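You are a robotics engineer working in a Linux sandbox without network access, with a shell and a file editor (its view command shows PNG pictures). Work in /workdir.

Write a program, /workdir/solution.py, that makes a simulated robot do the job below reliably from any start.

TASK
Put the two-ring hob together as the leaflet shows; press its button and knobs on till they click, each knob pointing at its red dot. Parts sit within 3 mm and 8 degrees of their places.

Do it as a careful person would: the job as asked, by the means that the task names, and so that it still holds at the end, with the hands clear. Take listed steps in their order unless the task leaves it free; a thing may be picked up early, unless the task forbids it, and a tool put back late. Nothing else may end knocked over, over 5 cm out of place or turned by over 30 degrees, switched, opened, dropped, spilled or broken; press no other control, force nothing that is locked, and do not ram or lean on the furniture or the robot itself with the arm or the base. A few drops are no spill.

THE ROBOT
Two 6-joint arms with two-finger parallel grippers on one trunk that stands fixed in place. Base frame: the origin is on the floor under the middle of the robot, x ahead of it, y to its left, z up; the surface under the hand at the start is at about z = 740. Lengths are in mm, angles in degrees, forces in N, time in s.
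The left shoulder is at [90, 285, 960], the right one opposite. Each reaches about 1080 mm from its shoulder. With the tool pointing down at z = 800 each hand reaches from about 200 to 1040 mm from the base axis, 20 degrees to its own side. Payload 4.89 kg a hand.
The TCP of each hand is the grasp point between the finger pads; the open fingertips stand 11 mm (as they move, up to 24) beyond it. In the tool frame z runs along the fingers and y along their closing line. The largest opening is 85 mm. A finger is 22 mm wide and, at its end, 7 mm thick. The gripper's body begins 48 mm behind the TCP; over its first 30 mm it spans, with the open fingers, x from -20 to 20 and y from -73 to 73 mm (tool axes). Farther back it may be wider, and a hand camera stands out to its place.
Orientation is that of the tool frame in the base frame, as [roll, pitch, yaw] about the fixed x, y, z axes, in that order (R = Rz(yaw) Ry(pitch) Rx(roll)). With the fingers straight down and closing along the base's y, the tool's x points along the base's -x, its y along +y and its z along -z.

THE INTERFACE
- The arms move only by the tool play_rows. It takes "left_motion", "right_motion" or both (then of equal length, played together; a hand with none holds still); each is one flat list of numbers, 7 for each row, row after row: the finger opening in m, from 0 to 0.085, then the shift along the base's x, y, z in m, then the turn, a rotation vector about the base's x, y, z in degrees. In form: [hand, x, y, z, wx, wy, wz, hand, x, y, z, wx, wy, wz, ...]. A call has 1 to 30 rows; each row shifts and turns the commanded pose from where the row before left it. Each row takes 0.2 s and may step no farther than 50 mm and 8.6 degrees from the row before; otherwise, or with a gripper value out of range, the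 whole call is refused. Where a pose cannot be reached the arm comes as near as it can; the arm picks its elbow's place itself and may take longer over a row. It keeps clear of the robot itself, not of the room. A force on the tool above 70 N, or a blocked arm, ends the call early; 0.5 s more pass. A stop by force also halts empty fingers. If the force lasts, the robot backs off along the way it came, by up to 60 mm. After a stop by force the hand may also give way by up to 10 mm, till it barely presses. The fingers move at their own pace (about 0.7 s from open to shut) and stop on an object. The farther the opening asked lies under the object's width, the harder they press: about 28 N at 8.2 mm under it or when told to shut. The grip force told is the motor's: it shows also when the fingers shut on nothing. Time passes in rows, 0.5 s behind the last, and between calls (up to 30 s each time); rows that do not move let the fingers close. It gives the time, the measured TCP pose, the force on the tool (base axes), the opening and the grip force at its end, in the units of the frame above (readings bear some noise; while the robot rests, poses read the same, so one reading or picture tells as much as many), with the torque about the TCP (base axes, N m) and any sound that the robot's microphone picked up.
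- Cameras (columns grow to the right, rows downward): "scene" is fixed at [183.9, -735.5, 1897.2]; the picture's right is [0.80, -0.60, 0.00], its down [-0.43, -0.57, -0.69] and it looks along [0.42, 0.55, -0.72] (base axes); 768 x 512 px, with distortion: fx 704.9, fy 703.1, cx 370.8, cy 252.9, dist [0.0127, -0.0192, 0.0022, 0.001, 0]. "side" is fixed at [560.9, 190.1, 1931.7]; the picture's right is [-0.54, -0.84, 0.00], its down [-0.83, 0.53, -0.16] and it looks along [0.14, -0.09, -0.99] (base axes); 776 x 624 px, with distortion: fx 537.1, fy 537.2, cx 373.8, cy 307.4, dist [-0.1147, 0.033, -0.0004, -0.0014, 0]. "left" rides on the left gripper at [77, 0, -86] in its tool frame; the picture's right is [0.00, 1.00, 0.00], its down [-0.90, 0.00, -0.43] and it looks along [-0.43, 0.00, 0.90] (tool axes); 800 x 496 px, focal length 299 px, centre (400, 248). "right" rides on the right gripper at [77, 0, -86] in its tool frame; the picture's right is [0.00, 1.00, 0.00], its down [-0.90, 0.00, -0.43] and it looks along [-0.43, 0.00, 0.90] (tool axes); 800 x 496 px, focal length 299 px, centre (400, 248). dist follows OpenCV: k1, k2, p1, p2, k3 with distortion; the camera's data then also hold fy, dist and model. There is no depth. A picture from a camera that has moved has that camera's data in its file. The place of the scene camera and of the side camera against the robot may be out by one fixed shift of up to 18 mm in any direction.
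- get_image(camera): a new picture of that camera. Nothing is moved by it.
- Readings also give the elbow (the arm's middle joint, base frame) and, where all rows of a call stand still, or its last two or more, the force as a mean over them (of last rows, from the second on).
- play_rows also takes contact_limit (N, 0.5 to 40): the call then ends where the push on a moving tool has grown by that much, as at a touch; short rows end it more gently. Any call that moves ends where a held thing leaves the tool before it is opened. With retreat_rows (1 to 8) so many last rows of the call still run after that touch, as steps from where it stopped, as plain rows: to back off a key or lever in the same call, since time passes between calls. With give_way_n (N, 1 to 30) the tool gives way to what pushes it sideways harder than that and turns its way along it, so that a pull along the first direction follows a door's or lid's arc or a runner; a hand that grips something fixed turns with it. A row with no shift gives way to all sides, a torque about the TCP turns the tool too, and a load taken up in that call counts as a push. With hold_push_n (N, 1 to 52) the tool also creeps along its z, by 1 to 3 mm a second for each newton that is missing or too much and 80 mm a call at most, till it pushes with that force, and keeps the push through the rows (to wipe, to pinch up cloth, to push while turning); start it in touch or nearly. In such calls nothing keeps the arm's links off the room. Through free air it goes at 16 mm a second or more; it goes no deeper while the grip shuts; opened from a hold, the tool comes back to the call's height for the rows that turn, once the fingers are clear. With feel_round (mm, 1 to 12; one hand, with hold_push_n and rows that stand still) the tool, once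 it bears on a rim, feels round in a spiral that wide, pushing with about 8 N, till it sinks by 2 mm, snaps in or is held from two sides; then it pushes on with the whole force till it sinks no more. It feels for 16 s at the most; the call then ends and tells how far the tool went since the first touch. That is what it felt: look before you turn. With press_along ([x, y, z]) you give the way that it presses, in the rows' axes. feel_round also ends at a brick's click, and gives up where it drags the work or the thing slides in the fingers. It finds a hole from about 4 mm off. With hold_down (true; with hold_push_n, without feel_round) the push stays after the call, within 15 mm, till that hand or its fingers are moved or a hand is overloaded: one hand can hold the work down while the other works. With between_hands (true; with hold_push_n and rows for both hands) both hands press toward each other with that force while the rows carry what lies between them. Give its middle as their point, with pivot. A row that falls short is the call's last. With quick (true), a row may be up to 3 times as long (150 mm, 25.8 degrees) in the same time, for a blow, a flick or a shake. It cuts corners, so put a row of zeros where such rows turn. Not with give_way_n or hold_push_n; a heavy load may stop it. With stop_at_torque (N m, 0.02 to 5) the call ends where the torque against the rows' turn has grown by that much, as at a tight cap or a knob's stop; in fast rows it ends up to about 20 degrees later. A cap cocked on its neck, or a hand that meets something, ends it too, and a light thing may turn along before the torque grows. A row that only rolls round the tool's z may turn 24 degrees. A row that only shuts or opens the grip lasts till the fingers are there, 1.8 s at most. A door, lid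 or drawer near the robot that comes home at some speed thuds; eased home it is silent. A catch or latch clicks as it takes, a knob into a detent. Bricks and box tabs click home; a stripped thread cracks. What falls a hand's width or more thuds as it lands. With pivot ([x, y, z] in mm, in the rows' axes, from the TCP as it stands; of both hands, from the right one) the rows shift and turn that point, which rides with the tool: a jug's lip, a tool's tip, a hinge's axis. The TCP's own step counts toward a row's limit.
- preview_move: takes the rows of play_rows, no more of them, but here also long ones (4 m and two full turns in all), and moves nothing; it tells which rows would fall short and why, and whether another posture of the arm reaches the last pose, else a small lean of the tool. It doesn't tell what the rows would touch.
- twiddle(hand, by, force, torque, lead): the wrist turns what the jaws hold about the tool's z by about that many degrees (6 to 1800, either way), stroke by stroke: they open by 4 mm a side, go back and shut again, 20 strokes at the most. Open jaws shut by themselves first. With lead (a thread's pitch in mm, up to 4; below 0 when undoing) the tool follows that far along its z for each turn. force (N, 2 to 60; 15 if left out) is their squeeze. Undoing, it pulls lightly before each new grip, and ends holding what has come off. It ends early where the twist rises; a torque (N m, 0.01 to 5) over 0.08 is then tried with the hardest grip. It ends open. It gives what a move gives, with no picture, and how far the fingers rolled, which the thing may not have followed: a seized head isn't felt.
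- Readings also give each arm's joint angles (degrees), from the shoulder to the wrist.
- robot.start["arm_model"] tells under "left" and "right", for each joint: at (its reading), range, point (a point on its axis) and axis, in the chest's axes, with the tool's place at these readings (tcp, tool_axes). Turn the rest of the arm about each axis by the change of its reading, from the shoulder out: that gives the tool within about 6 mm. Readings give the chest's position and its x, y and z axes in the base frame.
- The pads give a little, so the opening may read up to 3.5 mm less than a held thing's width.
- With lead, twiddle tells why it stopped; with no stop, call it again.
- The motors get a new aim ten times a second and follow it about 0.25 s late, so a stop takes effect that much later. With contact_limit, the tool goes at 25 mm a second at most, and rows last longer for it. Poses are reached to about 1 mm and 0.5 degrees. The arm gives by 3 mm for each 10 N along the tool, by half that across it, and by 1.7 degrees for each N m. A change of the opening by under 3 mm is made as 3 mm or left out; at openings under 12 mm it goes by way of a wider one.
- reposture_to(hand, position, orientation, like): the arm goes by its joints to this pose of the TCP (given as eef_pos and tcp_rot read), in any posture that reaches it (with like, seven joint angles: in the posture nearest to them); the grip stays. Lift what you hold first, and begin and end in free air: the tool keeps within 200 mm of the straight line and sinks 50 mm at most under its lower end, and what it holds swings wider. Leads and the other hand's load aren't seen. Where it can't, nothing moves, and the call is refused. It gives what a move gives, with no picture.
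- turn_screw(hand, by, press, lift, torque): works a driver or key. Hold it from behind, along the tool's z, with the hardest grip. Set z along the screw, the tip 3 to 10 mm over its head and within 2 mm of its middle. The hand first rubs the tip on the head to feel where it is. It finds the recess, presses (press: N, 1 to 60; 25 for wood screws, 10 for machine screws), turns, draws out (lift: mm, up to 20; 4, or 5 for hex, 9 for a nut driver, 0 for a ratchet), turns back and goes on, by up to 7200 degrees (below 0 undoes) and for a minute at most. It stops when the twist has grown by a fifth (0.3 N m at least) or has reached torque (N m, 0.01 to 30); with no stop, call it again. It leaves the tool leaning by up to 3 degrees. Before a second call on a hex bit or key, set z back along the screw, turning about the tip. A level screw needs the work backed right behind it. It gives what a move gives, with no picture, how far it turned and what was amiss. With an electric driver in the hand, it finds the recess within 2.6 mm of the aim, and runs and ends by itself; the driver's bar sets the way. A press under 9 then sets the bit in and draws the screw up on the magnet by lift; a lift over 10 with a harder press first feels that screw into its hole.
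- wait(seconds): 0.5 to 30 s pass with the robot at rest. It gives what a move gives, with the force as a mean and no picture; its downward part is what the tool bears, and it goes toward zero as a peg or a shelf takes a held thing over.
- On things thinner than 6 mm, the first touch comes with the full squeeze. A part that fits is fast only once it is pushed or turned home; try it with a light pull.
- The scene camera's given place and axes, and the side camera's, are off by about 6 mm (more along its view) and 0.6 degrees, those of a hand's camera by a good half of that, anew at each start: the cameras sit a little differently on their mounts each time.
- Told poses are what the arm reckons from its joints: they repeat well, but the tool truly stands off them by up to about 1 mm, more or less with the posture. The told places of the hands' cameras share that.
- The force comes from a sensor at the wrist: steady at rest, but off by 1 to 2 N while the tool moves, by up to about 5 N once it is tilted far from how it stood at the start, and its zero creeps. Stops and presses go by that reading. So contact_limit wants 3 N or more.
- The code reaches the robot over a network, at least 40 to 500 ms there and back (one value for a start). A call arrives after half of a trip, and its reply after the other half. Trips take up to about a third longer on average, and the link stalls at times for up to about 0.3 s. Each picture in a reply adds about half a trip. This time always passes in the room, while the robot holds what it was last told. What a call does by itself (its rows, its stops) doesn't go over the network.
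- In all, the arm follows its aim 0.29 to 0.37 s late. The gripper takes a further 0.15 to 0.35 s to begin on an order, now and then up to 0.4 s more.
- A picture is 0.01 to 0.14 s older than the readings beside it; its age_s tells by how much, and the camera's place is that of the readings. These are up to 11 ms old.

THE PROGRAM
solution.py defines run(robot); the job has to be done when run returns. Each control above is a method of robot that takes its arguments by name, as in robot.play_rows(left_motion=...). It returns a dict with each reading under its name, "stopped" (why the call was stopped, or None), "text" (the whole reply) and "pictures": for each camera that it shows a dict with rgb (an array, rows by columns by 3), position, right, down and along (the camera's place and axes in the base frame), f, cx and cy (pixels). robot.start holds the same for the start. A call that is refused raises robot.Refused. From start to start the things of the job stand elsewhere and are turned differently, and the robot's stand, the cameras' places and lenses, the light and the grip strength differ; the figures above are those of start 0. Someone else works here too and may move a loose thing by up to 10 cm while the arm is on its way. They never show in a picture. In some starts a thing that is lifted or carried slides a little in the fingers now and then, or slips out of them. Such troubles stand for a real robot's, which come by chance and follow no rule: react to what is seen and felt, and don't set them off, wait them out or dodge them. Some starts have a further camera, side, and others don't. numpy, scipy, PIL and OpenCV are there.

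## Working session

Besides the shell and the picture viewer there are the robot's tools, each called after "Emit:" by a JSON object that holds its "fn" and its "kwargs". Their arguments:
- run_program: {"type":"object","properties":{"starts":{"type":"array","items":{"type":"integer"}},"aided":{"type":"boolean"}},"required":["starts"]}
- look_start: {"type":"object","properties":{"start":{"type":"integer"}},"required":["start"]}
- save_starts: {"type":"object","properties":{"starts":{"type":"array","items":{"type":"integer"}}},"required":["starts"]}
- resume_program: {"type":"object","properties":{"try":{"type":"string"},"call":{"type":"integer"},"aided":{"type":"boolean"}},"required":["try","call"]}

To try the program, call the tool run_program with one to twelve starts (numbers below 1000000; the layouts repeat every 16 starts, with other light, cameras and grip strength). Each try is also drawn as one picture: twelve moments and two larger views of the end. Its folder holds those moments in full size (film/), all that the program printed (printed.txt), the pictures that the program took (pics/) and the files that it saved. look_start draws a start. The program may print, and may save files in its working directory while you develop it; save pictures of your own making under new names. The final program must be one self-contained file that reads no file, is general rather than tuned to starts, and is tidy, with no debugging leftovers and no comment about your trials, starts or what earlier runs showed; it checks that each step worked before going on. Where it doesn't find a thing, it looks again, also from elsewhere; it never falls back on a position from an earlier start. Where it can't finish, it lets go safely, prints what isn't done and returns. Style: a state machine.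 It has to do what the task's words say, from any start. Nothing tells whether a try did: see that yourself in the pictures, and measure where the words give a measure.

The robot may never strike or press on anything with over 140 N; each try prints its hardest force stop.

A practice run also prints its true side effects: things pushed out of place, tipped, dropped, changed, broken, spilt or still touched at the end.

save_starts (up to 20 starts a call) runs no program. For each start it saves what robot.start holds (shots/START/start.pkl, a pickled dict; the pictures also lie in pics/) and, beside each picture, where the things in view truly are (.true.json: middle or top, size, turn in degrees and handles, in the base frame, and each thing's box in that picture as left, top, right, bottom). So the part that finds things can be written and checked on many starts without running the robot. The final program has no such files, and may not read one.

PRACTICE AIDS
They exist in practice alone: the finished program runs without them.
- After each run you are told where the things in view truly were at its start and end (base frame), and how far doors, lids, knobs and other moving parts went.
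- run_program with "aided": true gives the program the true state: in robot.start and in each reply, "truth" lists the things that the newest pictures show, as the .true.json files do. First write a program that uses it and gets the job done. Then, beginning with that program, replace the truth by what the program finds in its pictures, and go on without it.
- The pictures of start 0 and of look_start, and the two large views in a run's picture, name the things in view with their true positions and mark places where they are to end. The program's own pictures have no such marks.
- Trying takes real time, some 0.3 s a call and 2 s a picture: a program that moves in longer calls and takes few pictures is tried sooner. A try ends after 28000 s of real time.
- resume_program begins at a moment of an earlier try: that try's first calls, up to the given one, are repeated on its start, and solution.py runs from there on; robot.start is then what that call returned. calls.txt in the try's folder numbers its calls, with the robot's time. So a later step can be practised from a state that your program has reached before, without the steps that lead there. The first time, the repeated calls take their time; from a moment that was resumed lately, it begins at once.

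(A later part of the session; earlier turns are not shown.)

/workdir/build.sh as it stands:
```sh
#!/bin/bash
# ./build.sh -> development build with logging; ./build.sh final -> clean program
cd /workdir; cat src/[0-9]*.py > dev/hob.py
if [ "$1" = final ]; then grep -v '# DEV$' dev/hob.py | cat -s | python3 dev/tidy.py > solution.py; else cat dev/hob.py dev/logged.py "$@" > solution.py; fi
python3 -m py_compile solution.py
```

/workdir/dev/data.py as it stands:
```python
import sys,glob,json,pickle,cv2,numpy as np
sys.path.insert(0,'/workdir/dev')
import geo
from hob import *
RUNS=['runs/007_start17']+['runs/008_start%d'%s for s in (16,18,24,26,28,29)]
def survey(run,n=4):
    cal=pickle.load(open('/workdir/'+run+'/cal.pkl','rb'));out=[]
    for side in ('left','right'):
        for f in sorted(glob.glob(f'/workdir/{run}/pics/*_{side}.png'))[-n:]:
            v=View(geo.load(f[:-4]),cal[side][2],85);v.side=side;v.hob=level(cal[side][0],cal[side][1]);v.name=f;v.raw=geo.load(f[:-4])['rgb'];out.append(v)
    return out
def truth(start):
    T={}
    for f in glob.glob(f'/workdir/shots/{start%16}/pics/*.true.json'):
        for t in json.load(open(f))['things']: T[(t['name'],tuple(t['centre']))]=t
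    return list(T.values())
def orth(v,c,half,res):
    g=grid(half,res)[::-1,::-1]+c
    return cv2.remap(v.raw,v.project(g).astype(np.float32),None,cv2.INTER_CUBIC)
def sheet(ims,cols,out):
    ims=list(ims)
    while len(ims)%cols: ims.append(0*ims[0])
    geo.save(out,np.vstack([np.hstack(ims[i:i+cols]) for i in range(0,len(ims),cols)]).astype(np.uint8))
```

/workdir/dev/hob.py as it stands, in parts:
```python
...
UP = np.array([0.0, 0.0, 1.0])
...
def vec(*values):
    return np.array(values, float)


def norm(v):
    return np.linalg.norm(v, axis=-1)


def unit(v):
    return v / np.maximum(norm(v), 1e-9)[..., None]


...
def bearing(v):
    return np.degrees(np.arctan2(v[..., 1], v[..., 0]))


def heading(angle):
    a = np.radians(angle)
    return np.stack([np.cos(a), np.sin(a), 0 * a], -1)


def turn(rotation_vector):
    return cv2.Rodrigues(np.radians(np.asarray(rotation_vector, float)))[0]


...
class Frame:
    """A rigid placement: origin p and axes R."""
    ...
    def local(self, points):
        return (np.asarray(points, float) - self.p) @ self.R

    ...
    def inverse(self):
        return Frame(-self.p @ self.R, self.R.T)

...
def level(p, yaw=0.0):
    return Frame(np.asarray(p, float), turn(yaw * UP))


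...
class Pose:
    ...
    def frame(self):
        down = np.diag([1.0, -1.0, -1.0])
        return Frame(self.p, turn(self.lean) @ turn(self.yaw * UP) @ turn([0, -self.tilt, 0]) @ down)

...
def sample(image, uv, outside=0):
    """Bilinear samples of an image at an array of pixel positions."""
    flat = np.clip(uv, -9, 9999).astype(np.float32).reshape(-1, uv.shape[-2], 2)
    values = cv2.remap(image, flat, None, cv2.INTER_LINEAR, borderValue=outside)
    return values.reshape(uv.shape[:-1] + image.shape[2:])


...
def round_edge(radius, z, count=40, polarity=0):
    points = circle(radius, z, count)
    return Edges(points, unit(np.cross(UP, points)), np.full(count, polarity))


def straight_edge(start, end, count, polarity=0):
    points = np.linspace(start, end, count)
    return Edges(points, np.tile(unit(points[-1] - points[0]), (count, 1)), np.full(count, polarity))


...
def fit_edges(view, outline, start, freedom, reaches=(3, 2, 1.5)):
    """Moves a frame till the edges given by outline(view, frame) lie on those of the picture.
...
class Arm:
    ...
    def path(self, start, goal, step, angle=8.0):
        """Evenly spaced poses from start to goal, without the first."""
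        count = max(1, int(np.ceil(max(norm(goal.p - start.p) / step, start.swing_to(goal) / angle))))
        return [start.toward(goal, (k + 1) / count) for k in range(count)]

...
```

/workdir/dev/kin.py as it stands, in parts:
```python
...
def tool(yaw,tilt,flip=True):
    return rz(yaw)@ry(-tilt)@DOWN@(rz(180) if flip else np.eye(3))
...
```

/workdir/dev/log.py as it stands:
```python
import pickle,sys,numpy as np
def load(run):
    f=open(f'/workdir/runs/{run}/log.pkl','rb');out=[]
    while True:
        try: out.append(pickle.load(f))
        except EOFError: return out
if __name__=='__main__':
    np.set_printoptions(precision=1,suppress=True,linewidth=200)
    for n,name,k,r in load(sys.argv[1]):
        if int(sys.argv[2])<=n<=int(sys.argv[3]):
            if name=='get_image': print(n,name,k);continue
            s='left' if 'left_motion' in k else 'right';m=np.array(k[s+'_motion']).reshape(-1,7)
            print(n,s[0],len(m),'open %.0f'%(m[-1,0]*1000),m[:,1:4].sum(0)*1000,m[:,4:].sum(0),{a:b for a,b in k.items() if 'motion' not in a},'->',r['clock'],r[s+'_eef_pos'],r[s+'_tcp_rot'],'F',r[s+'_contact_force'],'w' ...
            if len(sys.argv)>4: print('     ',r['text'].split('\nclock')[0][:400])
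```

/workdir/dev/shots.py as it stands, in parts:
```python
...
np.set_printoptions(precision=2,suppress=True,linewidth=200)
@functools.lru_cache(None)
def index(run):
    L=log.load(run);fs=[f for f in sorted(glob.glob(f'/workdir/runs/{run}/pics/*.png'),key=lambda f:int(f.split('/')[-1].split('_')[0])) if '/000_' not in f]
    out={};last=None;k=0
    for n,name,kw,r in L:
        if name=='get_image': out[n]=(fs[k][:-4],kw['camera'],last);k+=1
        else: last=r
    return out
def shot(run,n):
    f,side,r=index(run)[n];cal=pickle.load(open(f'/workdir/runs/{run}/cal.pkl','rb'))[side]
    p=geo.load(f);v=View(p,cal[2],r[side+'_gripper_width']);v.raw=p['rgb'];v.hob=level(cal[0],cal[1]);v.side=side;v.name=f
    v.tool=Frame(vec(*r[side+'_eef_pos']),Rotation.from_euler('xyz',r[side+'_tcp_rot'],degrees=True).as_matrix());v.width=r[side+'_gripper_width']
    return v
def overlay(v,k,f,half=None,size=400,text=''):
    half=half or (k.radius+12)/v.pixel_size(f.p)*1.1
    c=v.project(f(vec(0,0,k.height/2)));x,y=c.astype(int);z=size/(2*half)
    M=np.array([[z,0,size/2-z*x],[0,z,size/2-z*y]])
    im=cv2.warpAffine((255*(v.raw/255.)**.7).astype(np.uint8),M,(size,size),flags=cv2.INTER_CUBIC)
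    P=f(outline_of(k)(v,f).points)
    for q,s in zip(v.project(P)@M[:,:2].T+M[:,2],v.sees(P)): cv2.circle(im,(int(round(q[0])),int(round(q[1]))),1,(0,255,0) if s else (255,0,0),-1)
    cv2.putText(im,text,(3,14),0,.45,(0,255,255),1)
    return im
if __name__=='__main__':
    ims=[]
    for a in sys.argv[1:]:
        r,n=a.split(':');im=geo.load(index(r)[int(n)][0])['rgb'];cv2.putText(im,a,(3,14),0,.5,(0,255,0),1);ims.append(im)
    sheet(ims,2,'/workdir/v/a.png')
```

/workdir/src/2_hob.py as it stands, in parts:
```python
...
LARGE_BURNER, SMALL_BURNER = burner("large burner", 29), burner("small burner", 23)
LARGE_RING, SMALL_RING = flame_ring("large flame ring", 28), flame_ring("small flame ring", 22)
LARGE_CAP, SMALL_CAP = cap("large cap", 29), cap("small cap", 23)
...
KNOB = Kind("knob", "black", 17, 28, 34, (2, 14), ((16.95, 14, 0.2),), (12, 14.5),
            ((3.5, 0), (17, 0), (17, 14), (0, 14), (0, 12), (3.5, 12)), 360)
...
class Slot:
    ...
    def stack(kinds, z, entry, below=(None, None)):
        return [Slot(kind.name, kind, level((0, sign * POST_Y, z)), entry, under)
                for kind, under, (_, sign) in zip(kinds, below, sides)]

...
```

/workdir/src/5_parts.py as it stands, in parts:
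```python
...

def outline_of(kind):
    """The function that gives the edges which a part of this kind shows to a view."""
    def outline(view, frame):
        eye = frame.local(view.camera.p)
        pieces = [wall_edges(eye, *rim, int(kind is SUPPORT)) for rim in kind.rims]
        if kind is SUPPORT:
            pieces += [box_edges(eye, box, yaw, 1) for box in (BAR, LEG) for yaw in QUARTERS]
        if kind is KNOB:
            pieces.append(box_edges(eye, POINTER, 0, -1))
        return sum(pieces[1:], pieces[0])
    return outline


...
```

View /workdir/v/a.png

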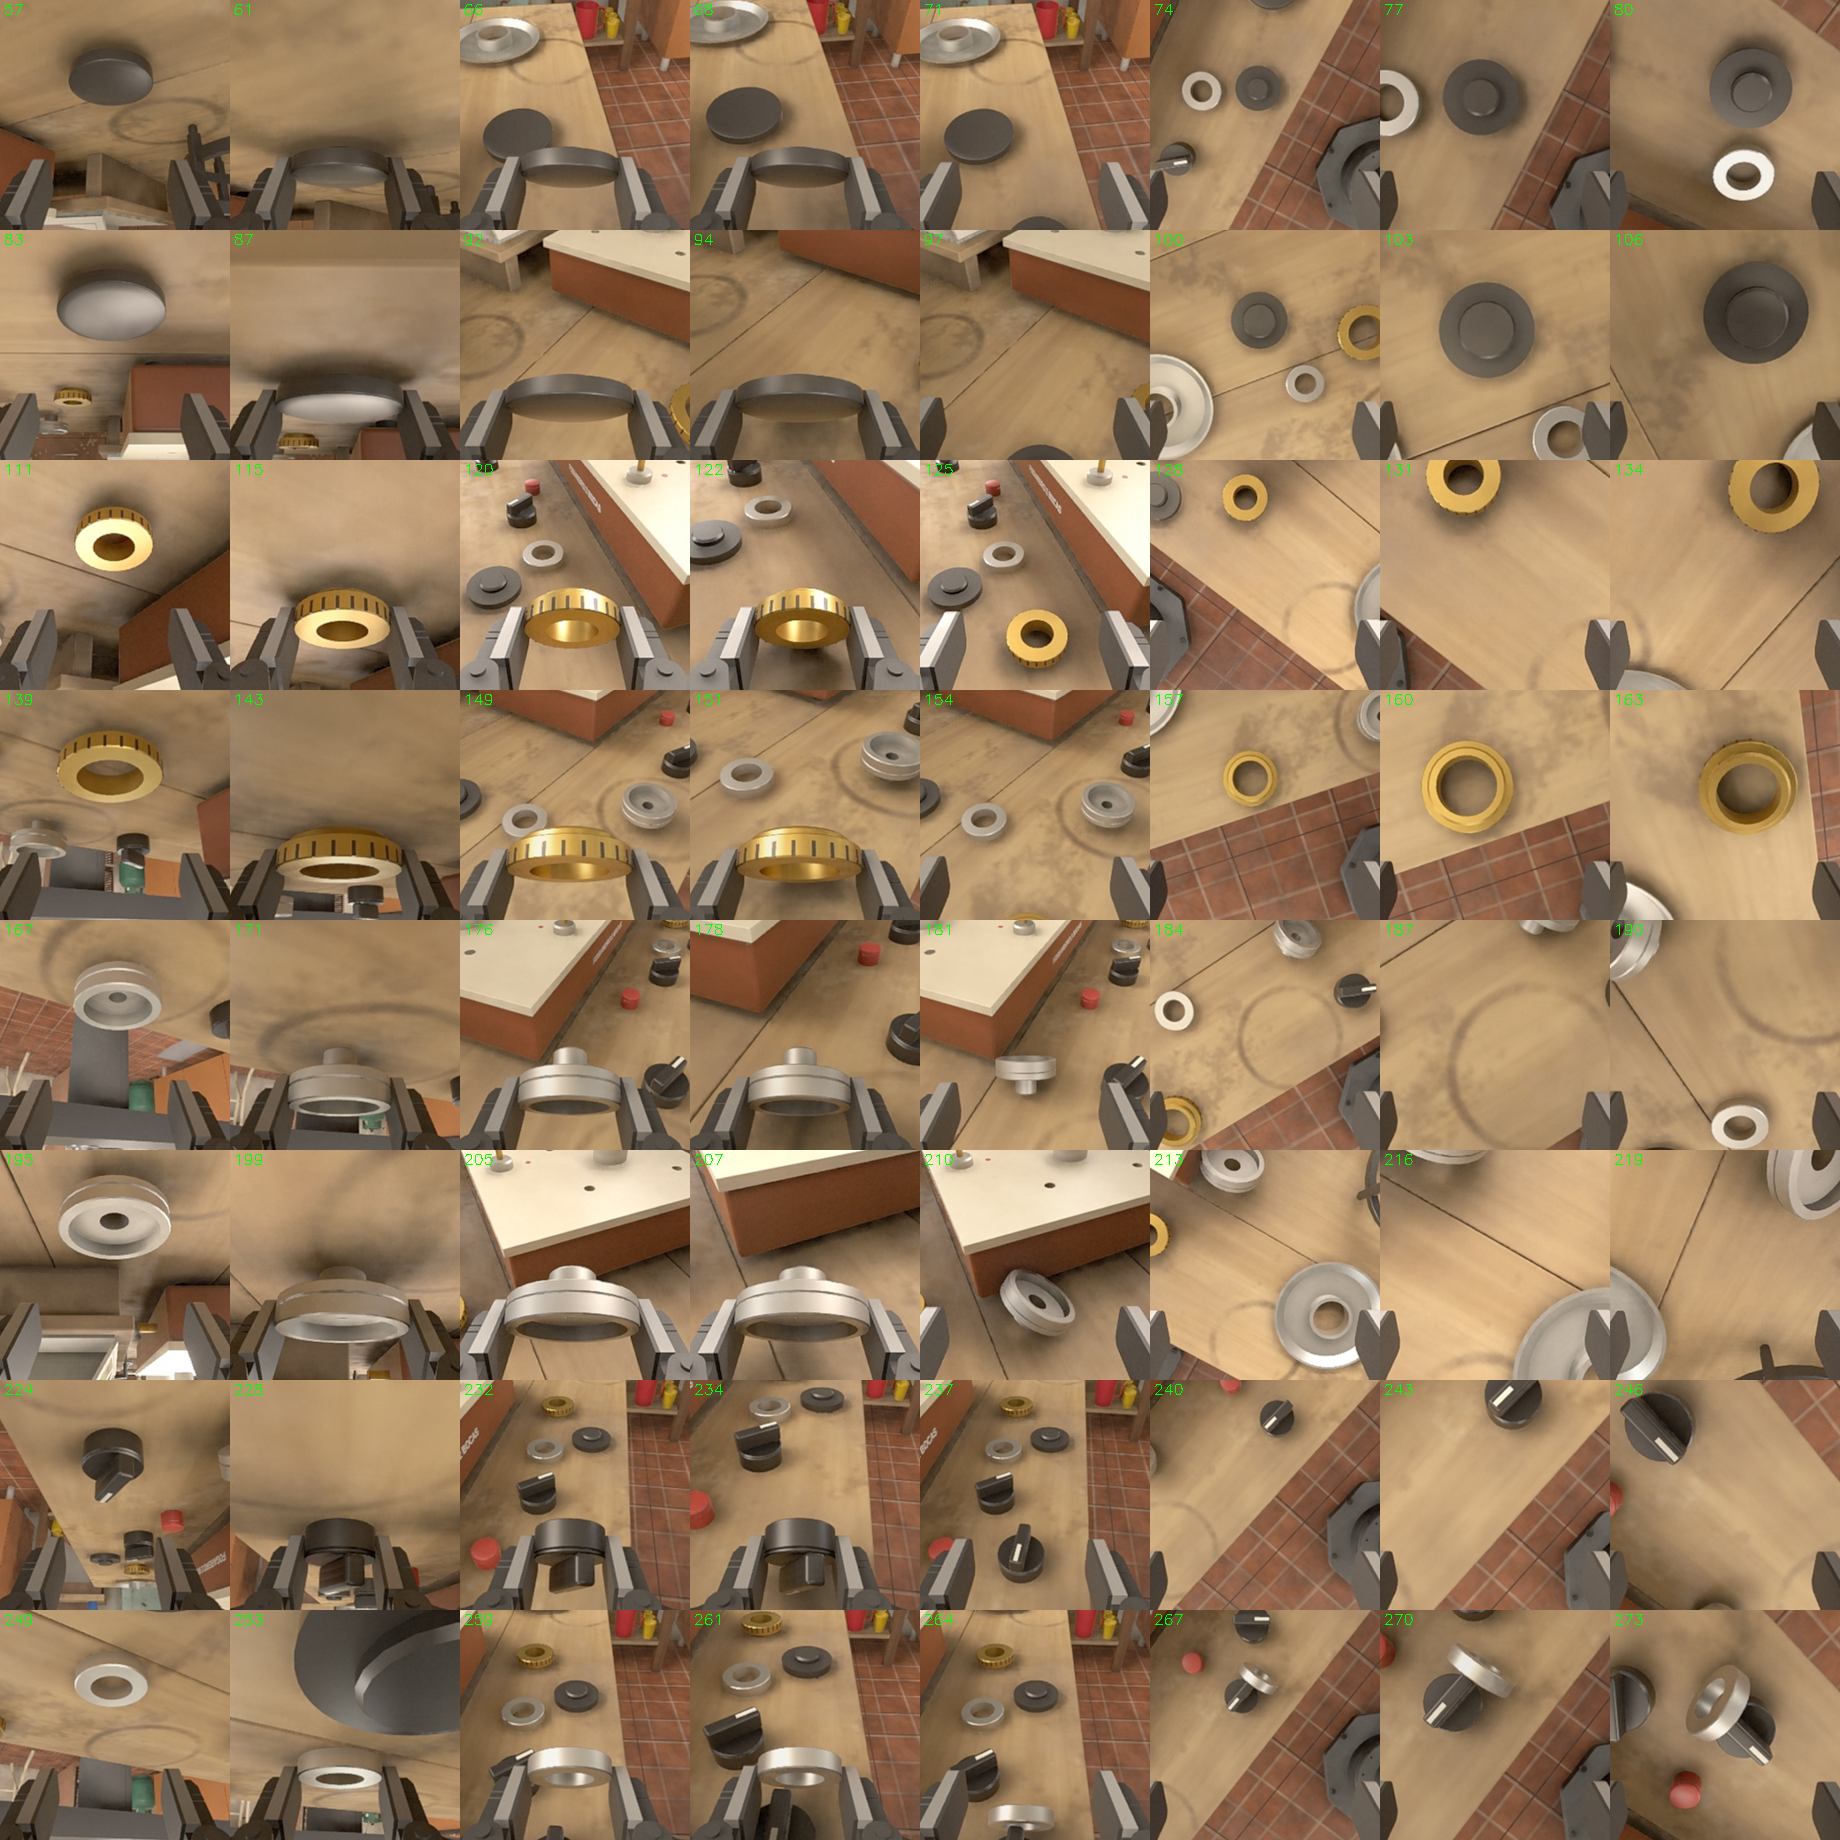

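```bash
cd /workdir && python3 dev/log.py 013_start14 62 70 v | cut -c1-330; python3 dev/log.py 013_start14 204 208 | cut -c1-250; python3 - <<'E'
import sys; sys.path.insert(0,'dev')
import log
for n,name,k,r in log.load('013_start14'):
    if n in (65,67,93,206): print(n,r['left_joint angles'],r['right_joint angles'],r['left_elbow'],r['left_wrist_torque'])
E
```

```text
62 l 5 open 0 [ 0.3 -0.6 49.8] [0. 0. 0.] {} -> 117.4 [778.5, 304.4, 814.8] [-179.7, 39.8, 150.1] F [-1.1, 0.1, 1.1] w 45.2  
      clock: 117.4
left_eef_pos: [778.5, 304.4, 814.8]
left_tcp_rot: [-179.7, 39.8, 150.1]
left_contact_force: [-1.1, 0.1, 1.1]
left_wrist_torque: [-0.01, -0.01, 0.15]
left_gripper_width: 45.2
left_grip_force: 40.8
left_joint angles: [-9.6, 41.1, 0.0, 107.1, 180.8, 65.8, -32.4]
left_elbow: [336.9, 460.0, 1279.9]
right_eef_pos: [480.2, -520.0, 1059.4]
right_tcp_rot: [180.0, 0.3, 120.1]
right_contact_forc
63 l 3 open 0 [ 0.  0. 75.] [0. 0. 0.] {} -> 119.0 [778.6, 304.2, 889.5] [-179.7, 39.7, 150.1] F [-0.9, 0.2, 1.2] w 45.2  
      clock: 119.0
left_eef_pos: [778.6, 304.2, 889.5]
left_tcp_rot: [-179.7, 39.7, 150.1]
left_contact_force: [-0.9, 0.2, 1.2]
left_wrist_torque: [-0.02, 0.02, 0.12]
left_gripper_width: 45.2
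left_grip_force: 40.7
left_joint angles: [-9.6, 32.6, 0.0, 106.4, 171.5, 65.8, -32.4]
left_elbow: [287.1, 451.1, 1317.9]
right_eef_pos: [480.2, -519.9, 1059.3]
right_tcp_rot: [180.0, 0.3, 120.1]
right_contact_force
64 l 21 open 0 [-228.9 -399.2    0.3] [-41.1  83.8 112.2] {} -> 124.2 [550.0, -94.4, 889.9] [-179.9, -70.2, -97.8] F [-3.0, 2.7, -0.8] w 45.2  
      clock: 124.2
left_eef_pos: [550.0, -94.4, 889.9]
left_tcp_rot: [-179.9, -70.2, -97.8]
left_contact_force: [-3.0, 2.7, -0.8]
left_wrist_torque: [-0.2, -0.09, 0.56]
left_gripper_width: 45.2
left_grip_force: 40.9
left_joint angles: [16.0, 42.7, 0.0, 106.8, 171.5, 21.5, 113.4]
left_elbow: [335.1, 333.9, 1272.0]
right_eef_pos: [480.2, -520.0, 1059.4]
right_tcp_rot: [179.9, 0.3, 120.1]
right_contact_for
65 l 3 open 0 [ -0.3  -0.6 -75.9] [0. 0. 0.] {} -> 125.6 [548.9, -94.4, 813.2] [-179.7, -70.0, -97.9] F [-3.0, 1.6, -0.8] w 45.2  
      clock: 125.6
left_eef_pos: [548.9, -94.4, 813.2]
left_tcp_rot: [-179.7, -70.0, -97.9]
left_contact_force: [-3.0, 1.6, -0.8]
left_wrist_torque: [-0.14, -0.11, 0.54]
left_gripper_width: 45.2
left_grip_force: 40.5
left_joint angles: [16.1, 52.2, 0.0, 105.3, 179.6, 21.6, 113.5]
left_elbow: [380.9, 320.1, 1220.9]
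right_eef_pos: [480.1, -520.0, 1059.4]
right_tcp_rot: [179.9, 0.3, 120.1]
right_contact_fo
66 get_image {'camera': 'left'}
67 l 15 open 0 [  0.8  -0.6 -57.2] [0. 0. 0.] {'contact_limit': 4.0} -> 128.4 [549.5, -95.0, 789.2] [-179.8, -70.0, -97.8] F [-3.1, 2.6, -0.2] w 45.2 stopped in row 9 (left hand): the force on the tool changed  
      clock: 128.4
left_eef_pos: [549.5, -95.0, 789.2]
left_tcp_rot: [-179.8, -70.0, -97.8]
left_contact_force: [-3.1, 2.6, -0.2]
left_wrist_torque: [-0.14, -0.11, 0.55]
left_gripper_width: 45.2
left_grip_force: 40.7
left_joint angles: [16.1, 55.3, 0.0, 104.2, 181.6, 21.7, 113.5]
left_elbow: [393.9, 316.0, 1201.9]
right_eef_pos: [480.1, -520.0, 1059.4]
right_tcp_rot: [179.9, 0.3, 120.1]
right_contact_fo
68 get_image {'camera': 'left'}
69 l 1 open 66 [0. 0. 0.] [0. 0. 0.] {} -> 130.4 [549.6, -95.0, 789.2] [-179.7, -70.0, -97.9] F [-3.0, 2.4, 0.2] w 66.0  
      clock: 130.4
left_eef_pos: [549.6, -95.0, 789.2]
left_tcp_rot: [-179.7, -70.0, -97.9]
left_contact_force: [-3.0, 2.4, 0.2]
left_mean force: [-2.99, 2.21, -0.05]
left_wrist_torque: [-0.13, -0.11, 0.55]
left_gripper_width: 66.0
left_grip_force: 0.0
left_joint angles: [16.1, 55.4, 0.0, 104.2, 181.6, 21.6, 113.5]
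left_elbow: [393.9, 316.0, 1201.9]
right_eef_pos: [480.1, -520.0, 1059.4]
right_tcp_rot: 
70 l 3 open 66 [ 0.1 -0.  24.8] [0. 0. 0.] {} -> 131.8 [549.8, -94.6, 813.8] [-179.7, -70.0, -97.9] F [-2.9, 2.5, -0.1] w 66.0  
      clock: 131.8
left_eef_pos: [549.8, -94.6, 813.8]
left_tcp_rot: [-179.7, -70.0, -97.9]
left_contact_force: [-2.9, 2.5, -0.1]
left_wrist_torque: [-0.17, -0.1, 0.52]
left_gripper_width: 66.0
left_grip_force: 0.0
left_joint angles: [16.1, 52.2, 0.0, 105.1, 179.4, 21.7, 113.5]
left_elbow: [380.8, 320.0, 1221.0]
right_eef_pos: [480.2, -520.0, 1059.4]
right_tcp_rot: [180.0, 0.3, 120.1]
right_contact_forc
204 r 2 open 0 [  2.1  -0.6 -30.9] [0. 0. 0.] {} -> 375.4 [665.4, -269.9, 821.5] [179.5, -69.8, 65.8] F [-5.1, 4.3, 1.5] w 56.8  
205 get_image {'camera': 'right'}
206 r 15 open 0 [ -0.8  -0.8 -58.6] [0. 0. 0.] {'contact_limit': 4.0} -> 379.2 [664.3, -271.5, 775.5] [179.6, -69.7, 65.6] F [-4.6, 3.9, 3.8] w 56.8 stopped in row 14 (right hand): the force on the tool change 
207 get_image {'camera': 'right'}
208 r 1 open 78 [0. 0. 0.] [0. 0. 0.] {} -> 381.1 [664.2, -271.5, 775.7] [179.7, -69.6, 65.6] F [-4.5, 3.6, 2.5] w 78.0  
65 [16.1, 52.2, 0.0, 105.3, 179.6, 21.6, 113.5] [-31.4, -10.1, 0.0, 111.5, 101.6, 90.1, 28.4] [380.9, 320.1, 1220.9] [-0.14, -0.11, 0.54]
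67 [16.1, 55.3, 0.0, 104.2, 181.6, 21.7, 113.5] [-31.4, -10.1, 0.0, 111.5, 101.6, 90.1, 28.4] [393.9, 316.0, 1201.9] [-0.14, -0.11, 0.55]
93 [-27.8, 54.6, 0.0, 112.1, 183.0, 20.6, 107.4] [-31.4, -10.1, 0.0, 111.5, 101.6, 90.1, 28.4] [370.1, 576.0, 1205.8] [0.1, 0.07, 0.33]
206 [-31.6, -10.0, 0.0, 111.2, 101.2, 89.8, 28.6] [-21.6, 50.4, 0.0, 119.6, 178.4, 20.5, 98.8] [1.0, 374.9, 1378.9] [-0.09, -0.1, 0.01]
```

```bash
cd /workdir && python3 - <<'E'
def sub(f,a,b):
    s=open(f).read(); assert s.count(a)==1,(f,a,s.count(a)); open(f,'w').write(s.replace(a,b))
sub('src/5_parts.py','''def outline_of(kind):
    """The function that gives the edges which a part of this kind shows to a view."""
    def outline(view, frame):
        eye = frame.local(view.camera.p)
''','''@functools.lru_cache(None)
def section_picture(kind):
    """The inside of a part's section, at four pixels to the millimetre."""
    return cv2.erode(cv2.fillPoly(np.zeros((160, 300), np.uint8), [np.int32(4 * np.array(kind.section)) + 4], 1), None)


def solid_edges(eye, kind):
    """All edges of a part's round body that are open to the eye, on whichever side that is."""
    pieces = [round_edge(radius, z, int(16 + radius)) for radius, z in kind.section if radius]
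    for (radius, low), (other, high) in zip(kind.section, kind.section[1:]):
        if radius == other and high > low and radius < norm(eye[:2]):
            grazed = np.degrees(np.arccos(radius / norm(eye[:2])))
            for foot in radius * heading(bearing(eye) + vec(grazed, -grazed)):
                pieces.append(straight_edge(foot + (low + 1) * UP, foot + (high - 1) * UP, int((high - low) / 2.5)))
    edges = sum(pieces[1:], pieces[0])
    sight = unit(eye - edges.points)
    rays = edges.points + np.arange(1.0, 2 * kind.radius, 1.5)[:, None, None] * sight
    inside = sample(section_picture(kind), 4 * np.stack([norm(rays[..., :2]), rays[..., 2]], -1) + 4)
    return edges[~inside.any(0) & (abs((edges.tangents * sight).sum(1)) < 0.8)]


def outline_of(kind, solid=False):
    """The function that gives the edges which a part of this kind shows to a view."""
    def outline(view, frame):
        eye = frame.local(view.camera.p)
        if solid:
            return solid_edges(eye, kind)
''')
s=open('dev/shots.py').read().replace("def overlay(v,k,f,half=None,size=400,text=''):","def overlay(v,k,f,half=None,size=400,text='',solid=False):").replace("outline_of(k)(v,f)","outline_of(k,solid)(v,f)")
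open('dev/shots.py','w').write(s)
E
./build.sh && cat > dev/t20.py <<'E'
from shots import *
run='013_start14';ims=[]
inv=lambda k,p: Frame(vec(p[0],p[1],740+k.height),turn([180,0,0]))
for k,p,ns in ((SMALL_CAP,(544,-96),(77,80)),(LARGE_CAP,(715,357),(103,106)),(LARGE_RING,(537,404),(160,163))):
    for n in ns:
        v=shot(run,n);f,s=fit_edges(v,outline_of(k,True),inv(k,p),[4,4,.3,.5,.5,0],(8,5,3,1.5));ims.append(overlay(v,k,f,size=480,text=f'{n} {f.p.round(1)} {s:.2f}',solid=True))
for k,p,ns in ((SMALL_BURNER,(549,269),(171,176)),(LARGE_BURNER,(915,-302),(199,205)),(LARGE_RING,(665,261),(143,149))):
    v=shot(run,ns[0]);held=v.tool.inverse()@Frame(vec(*p,740))
    v=shot(run,ns[1]);f,s=fit_edges(v,outline_of(k,True),v.tool@held,[2,2,2,2,2,2],(8,5,3,1.5));ims.append(overlay(v,k,f,size=480,text=f'{ns[1]} {s:.2f}',solid=True))
for k,p,n in ((SMALL_BURNER,(549,269),167),(LARGE_BURNER,(915,-302),195),(KNOB,(557,173),224)):
    v=shot(run,n);f,s=fit_edges(v,outline_of(k,True),level(vec(*p,740),0),[2,2,.3,.2,.2,0],(8,5,3,1.5));ims.append(overlay(v,k,f,size=480,text=f'{n} {s:.2f}',solid=True))
sheet(ims,4,'/workdir/v/a.png')
E
cd dev && python3 t20.py
```

```text
(no output)
```

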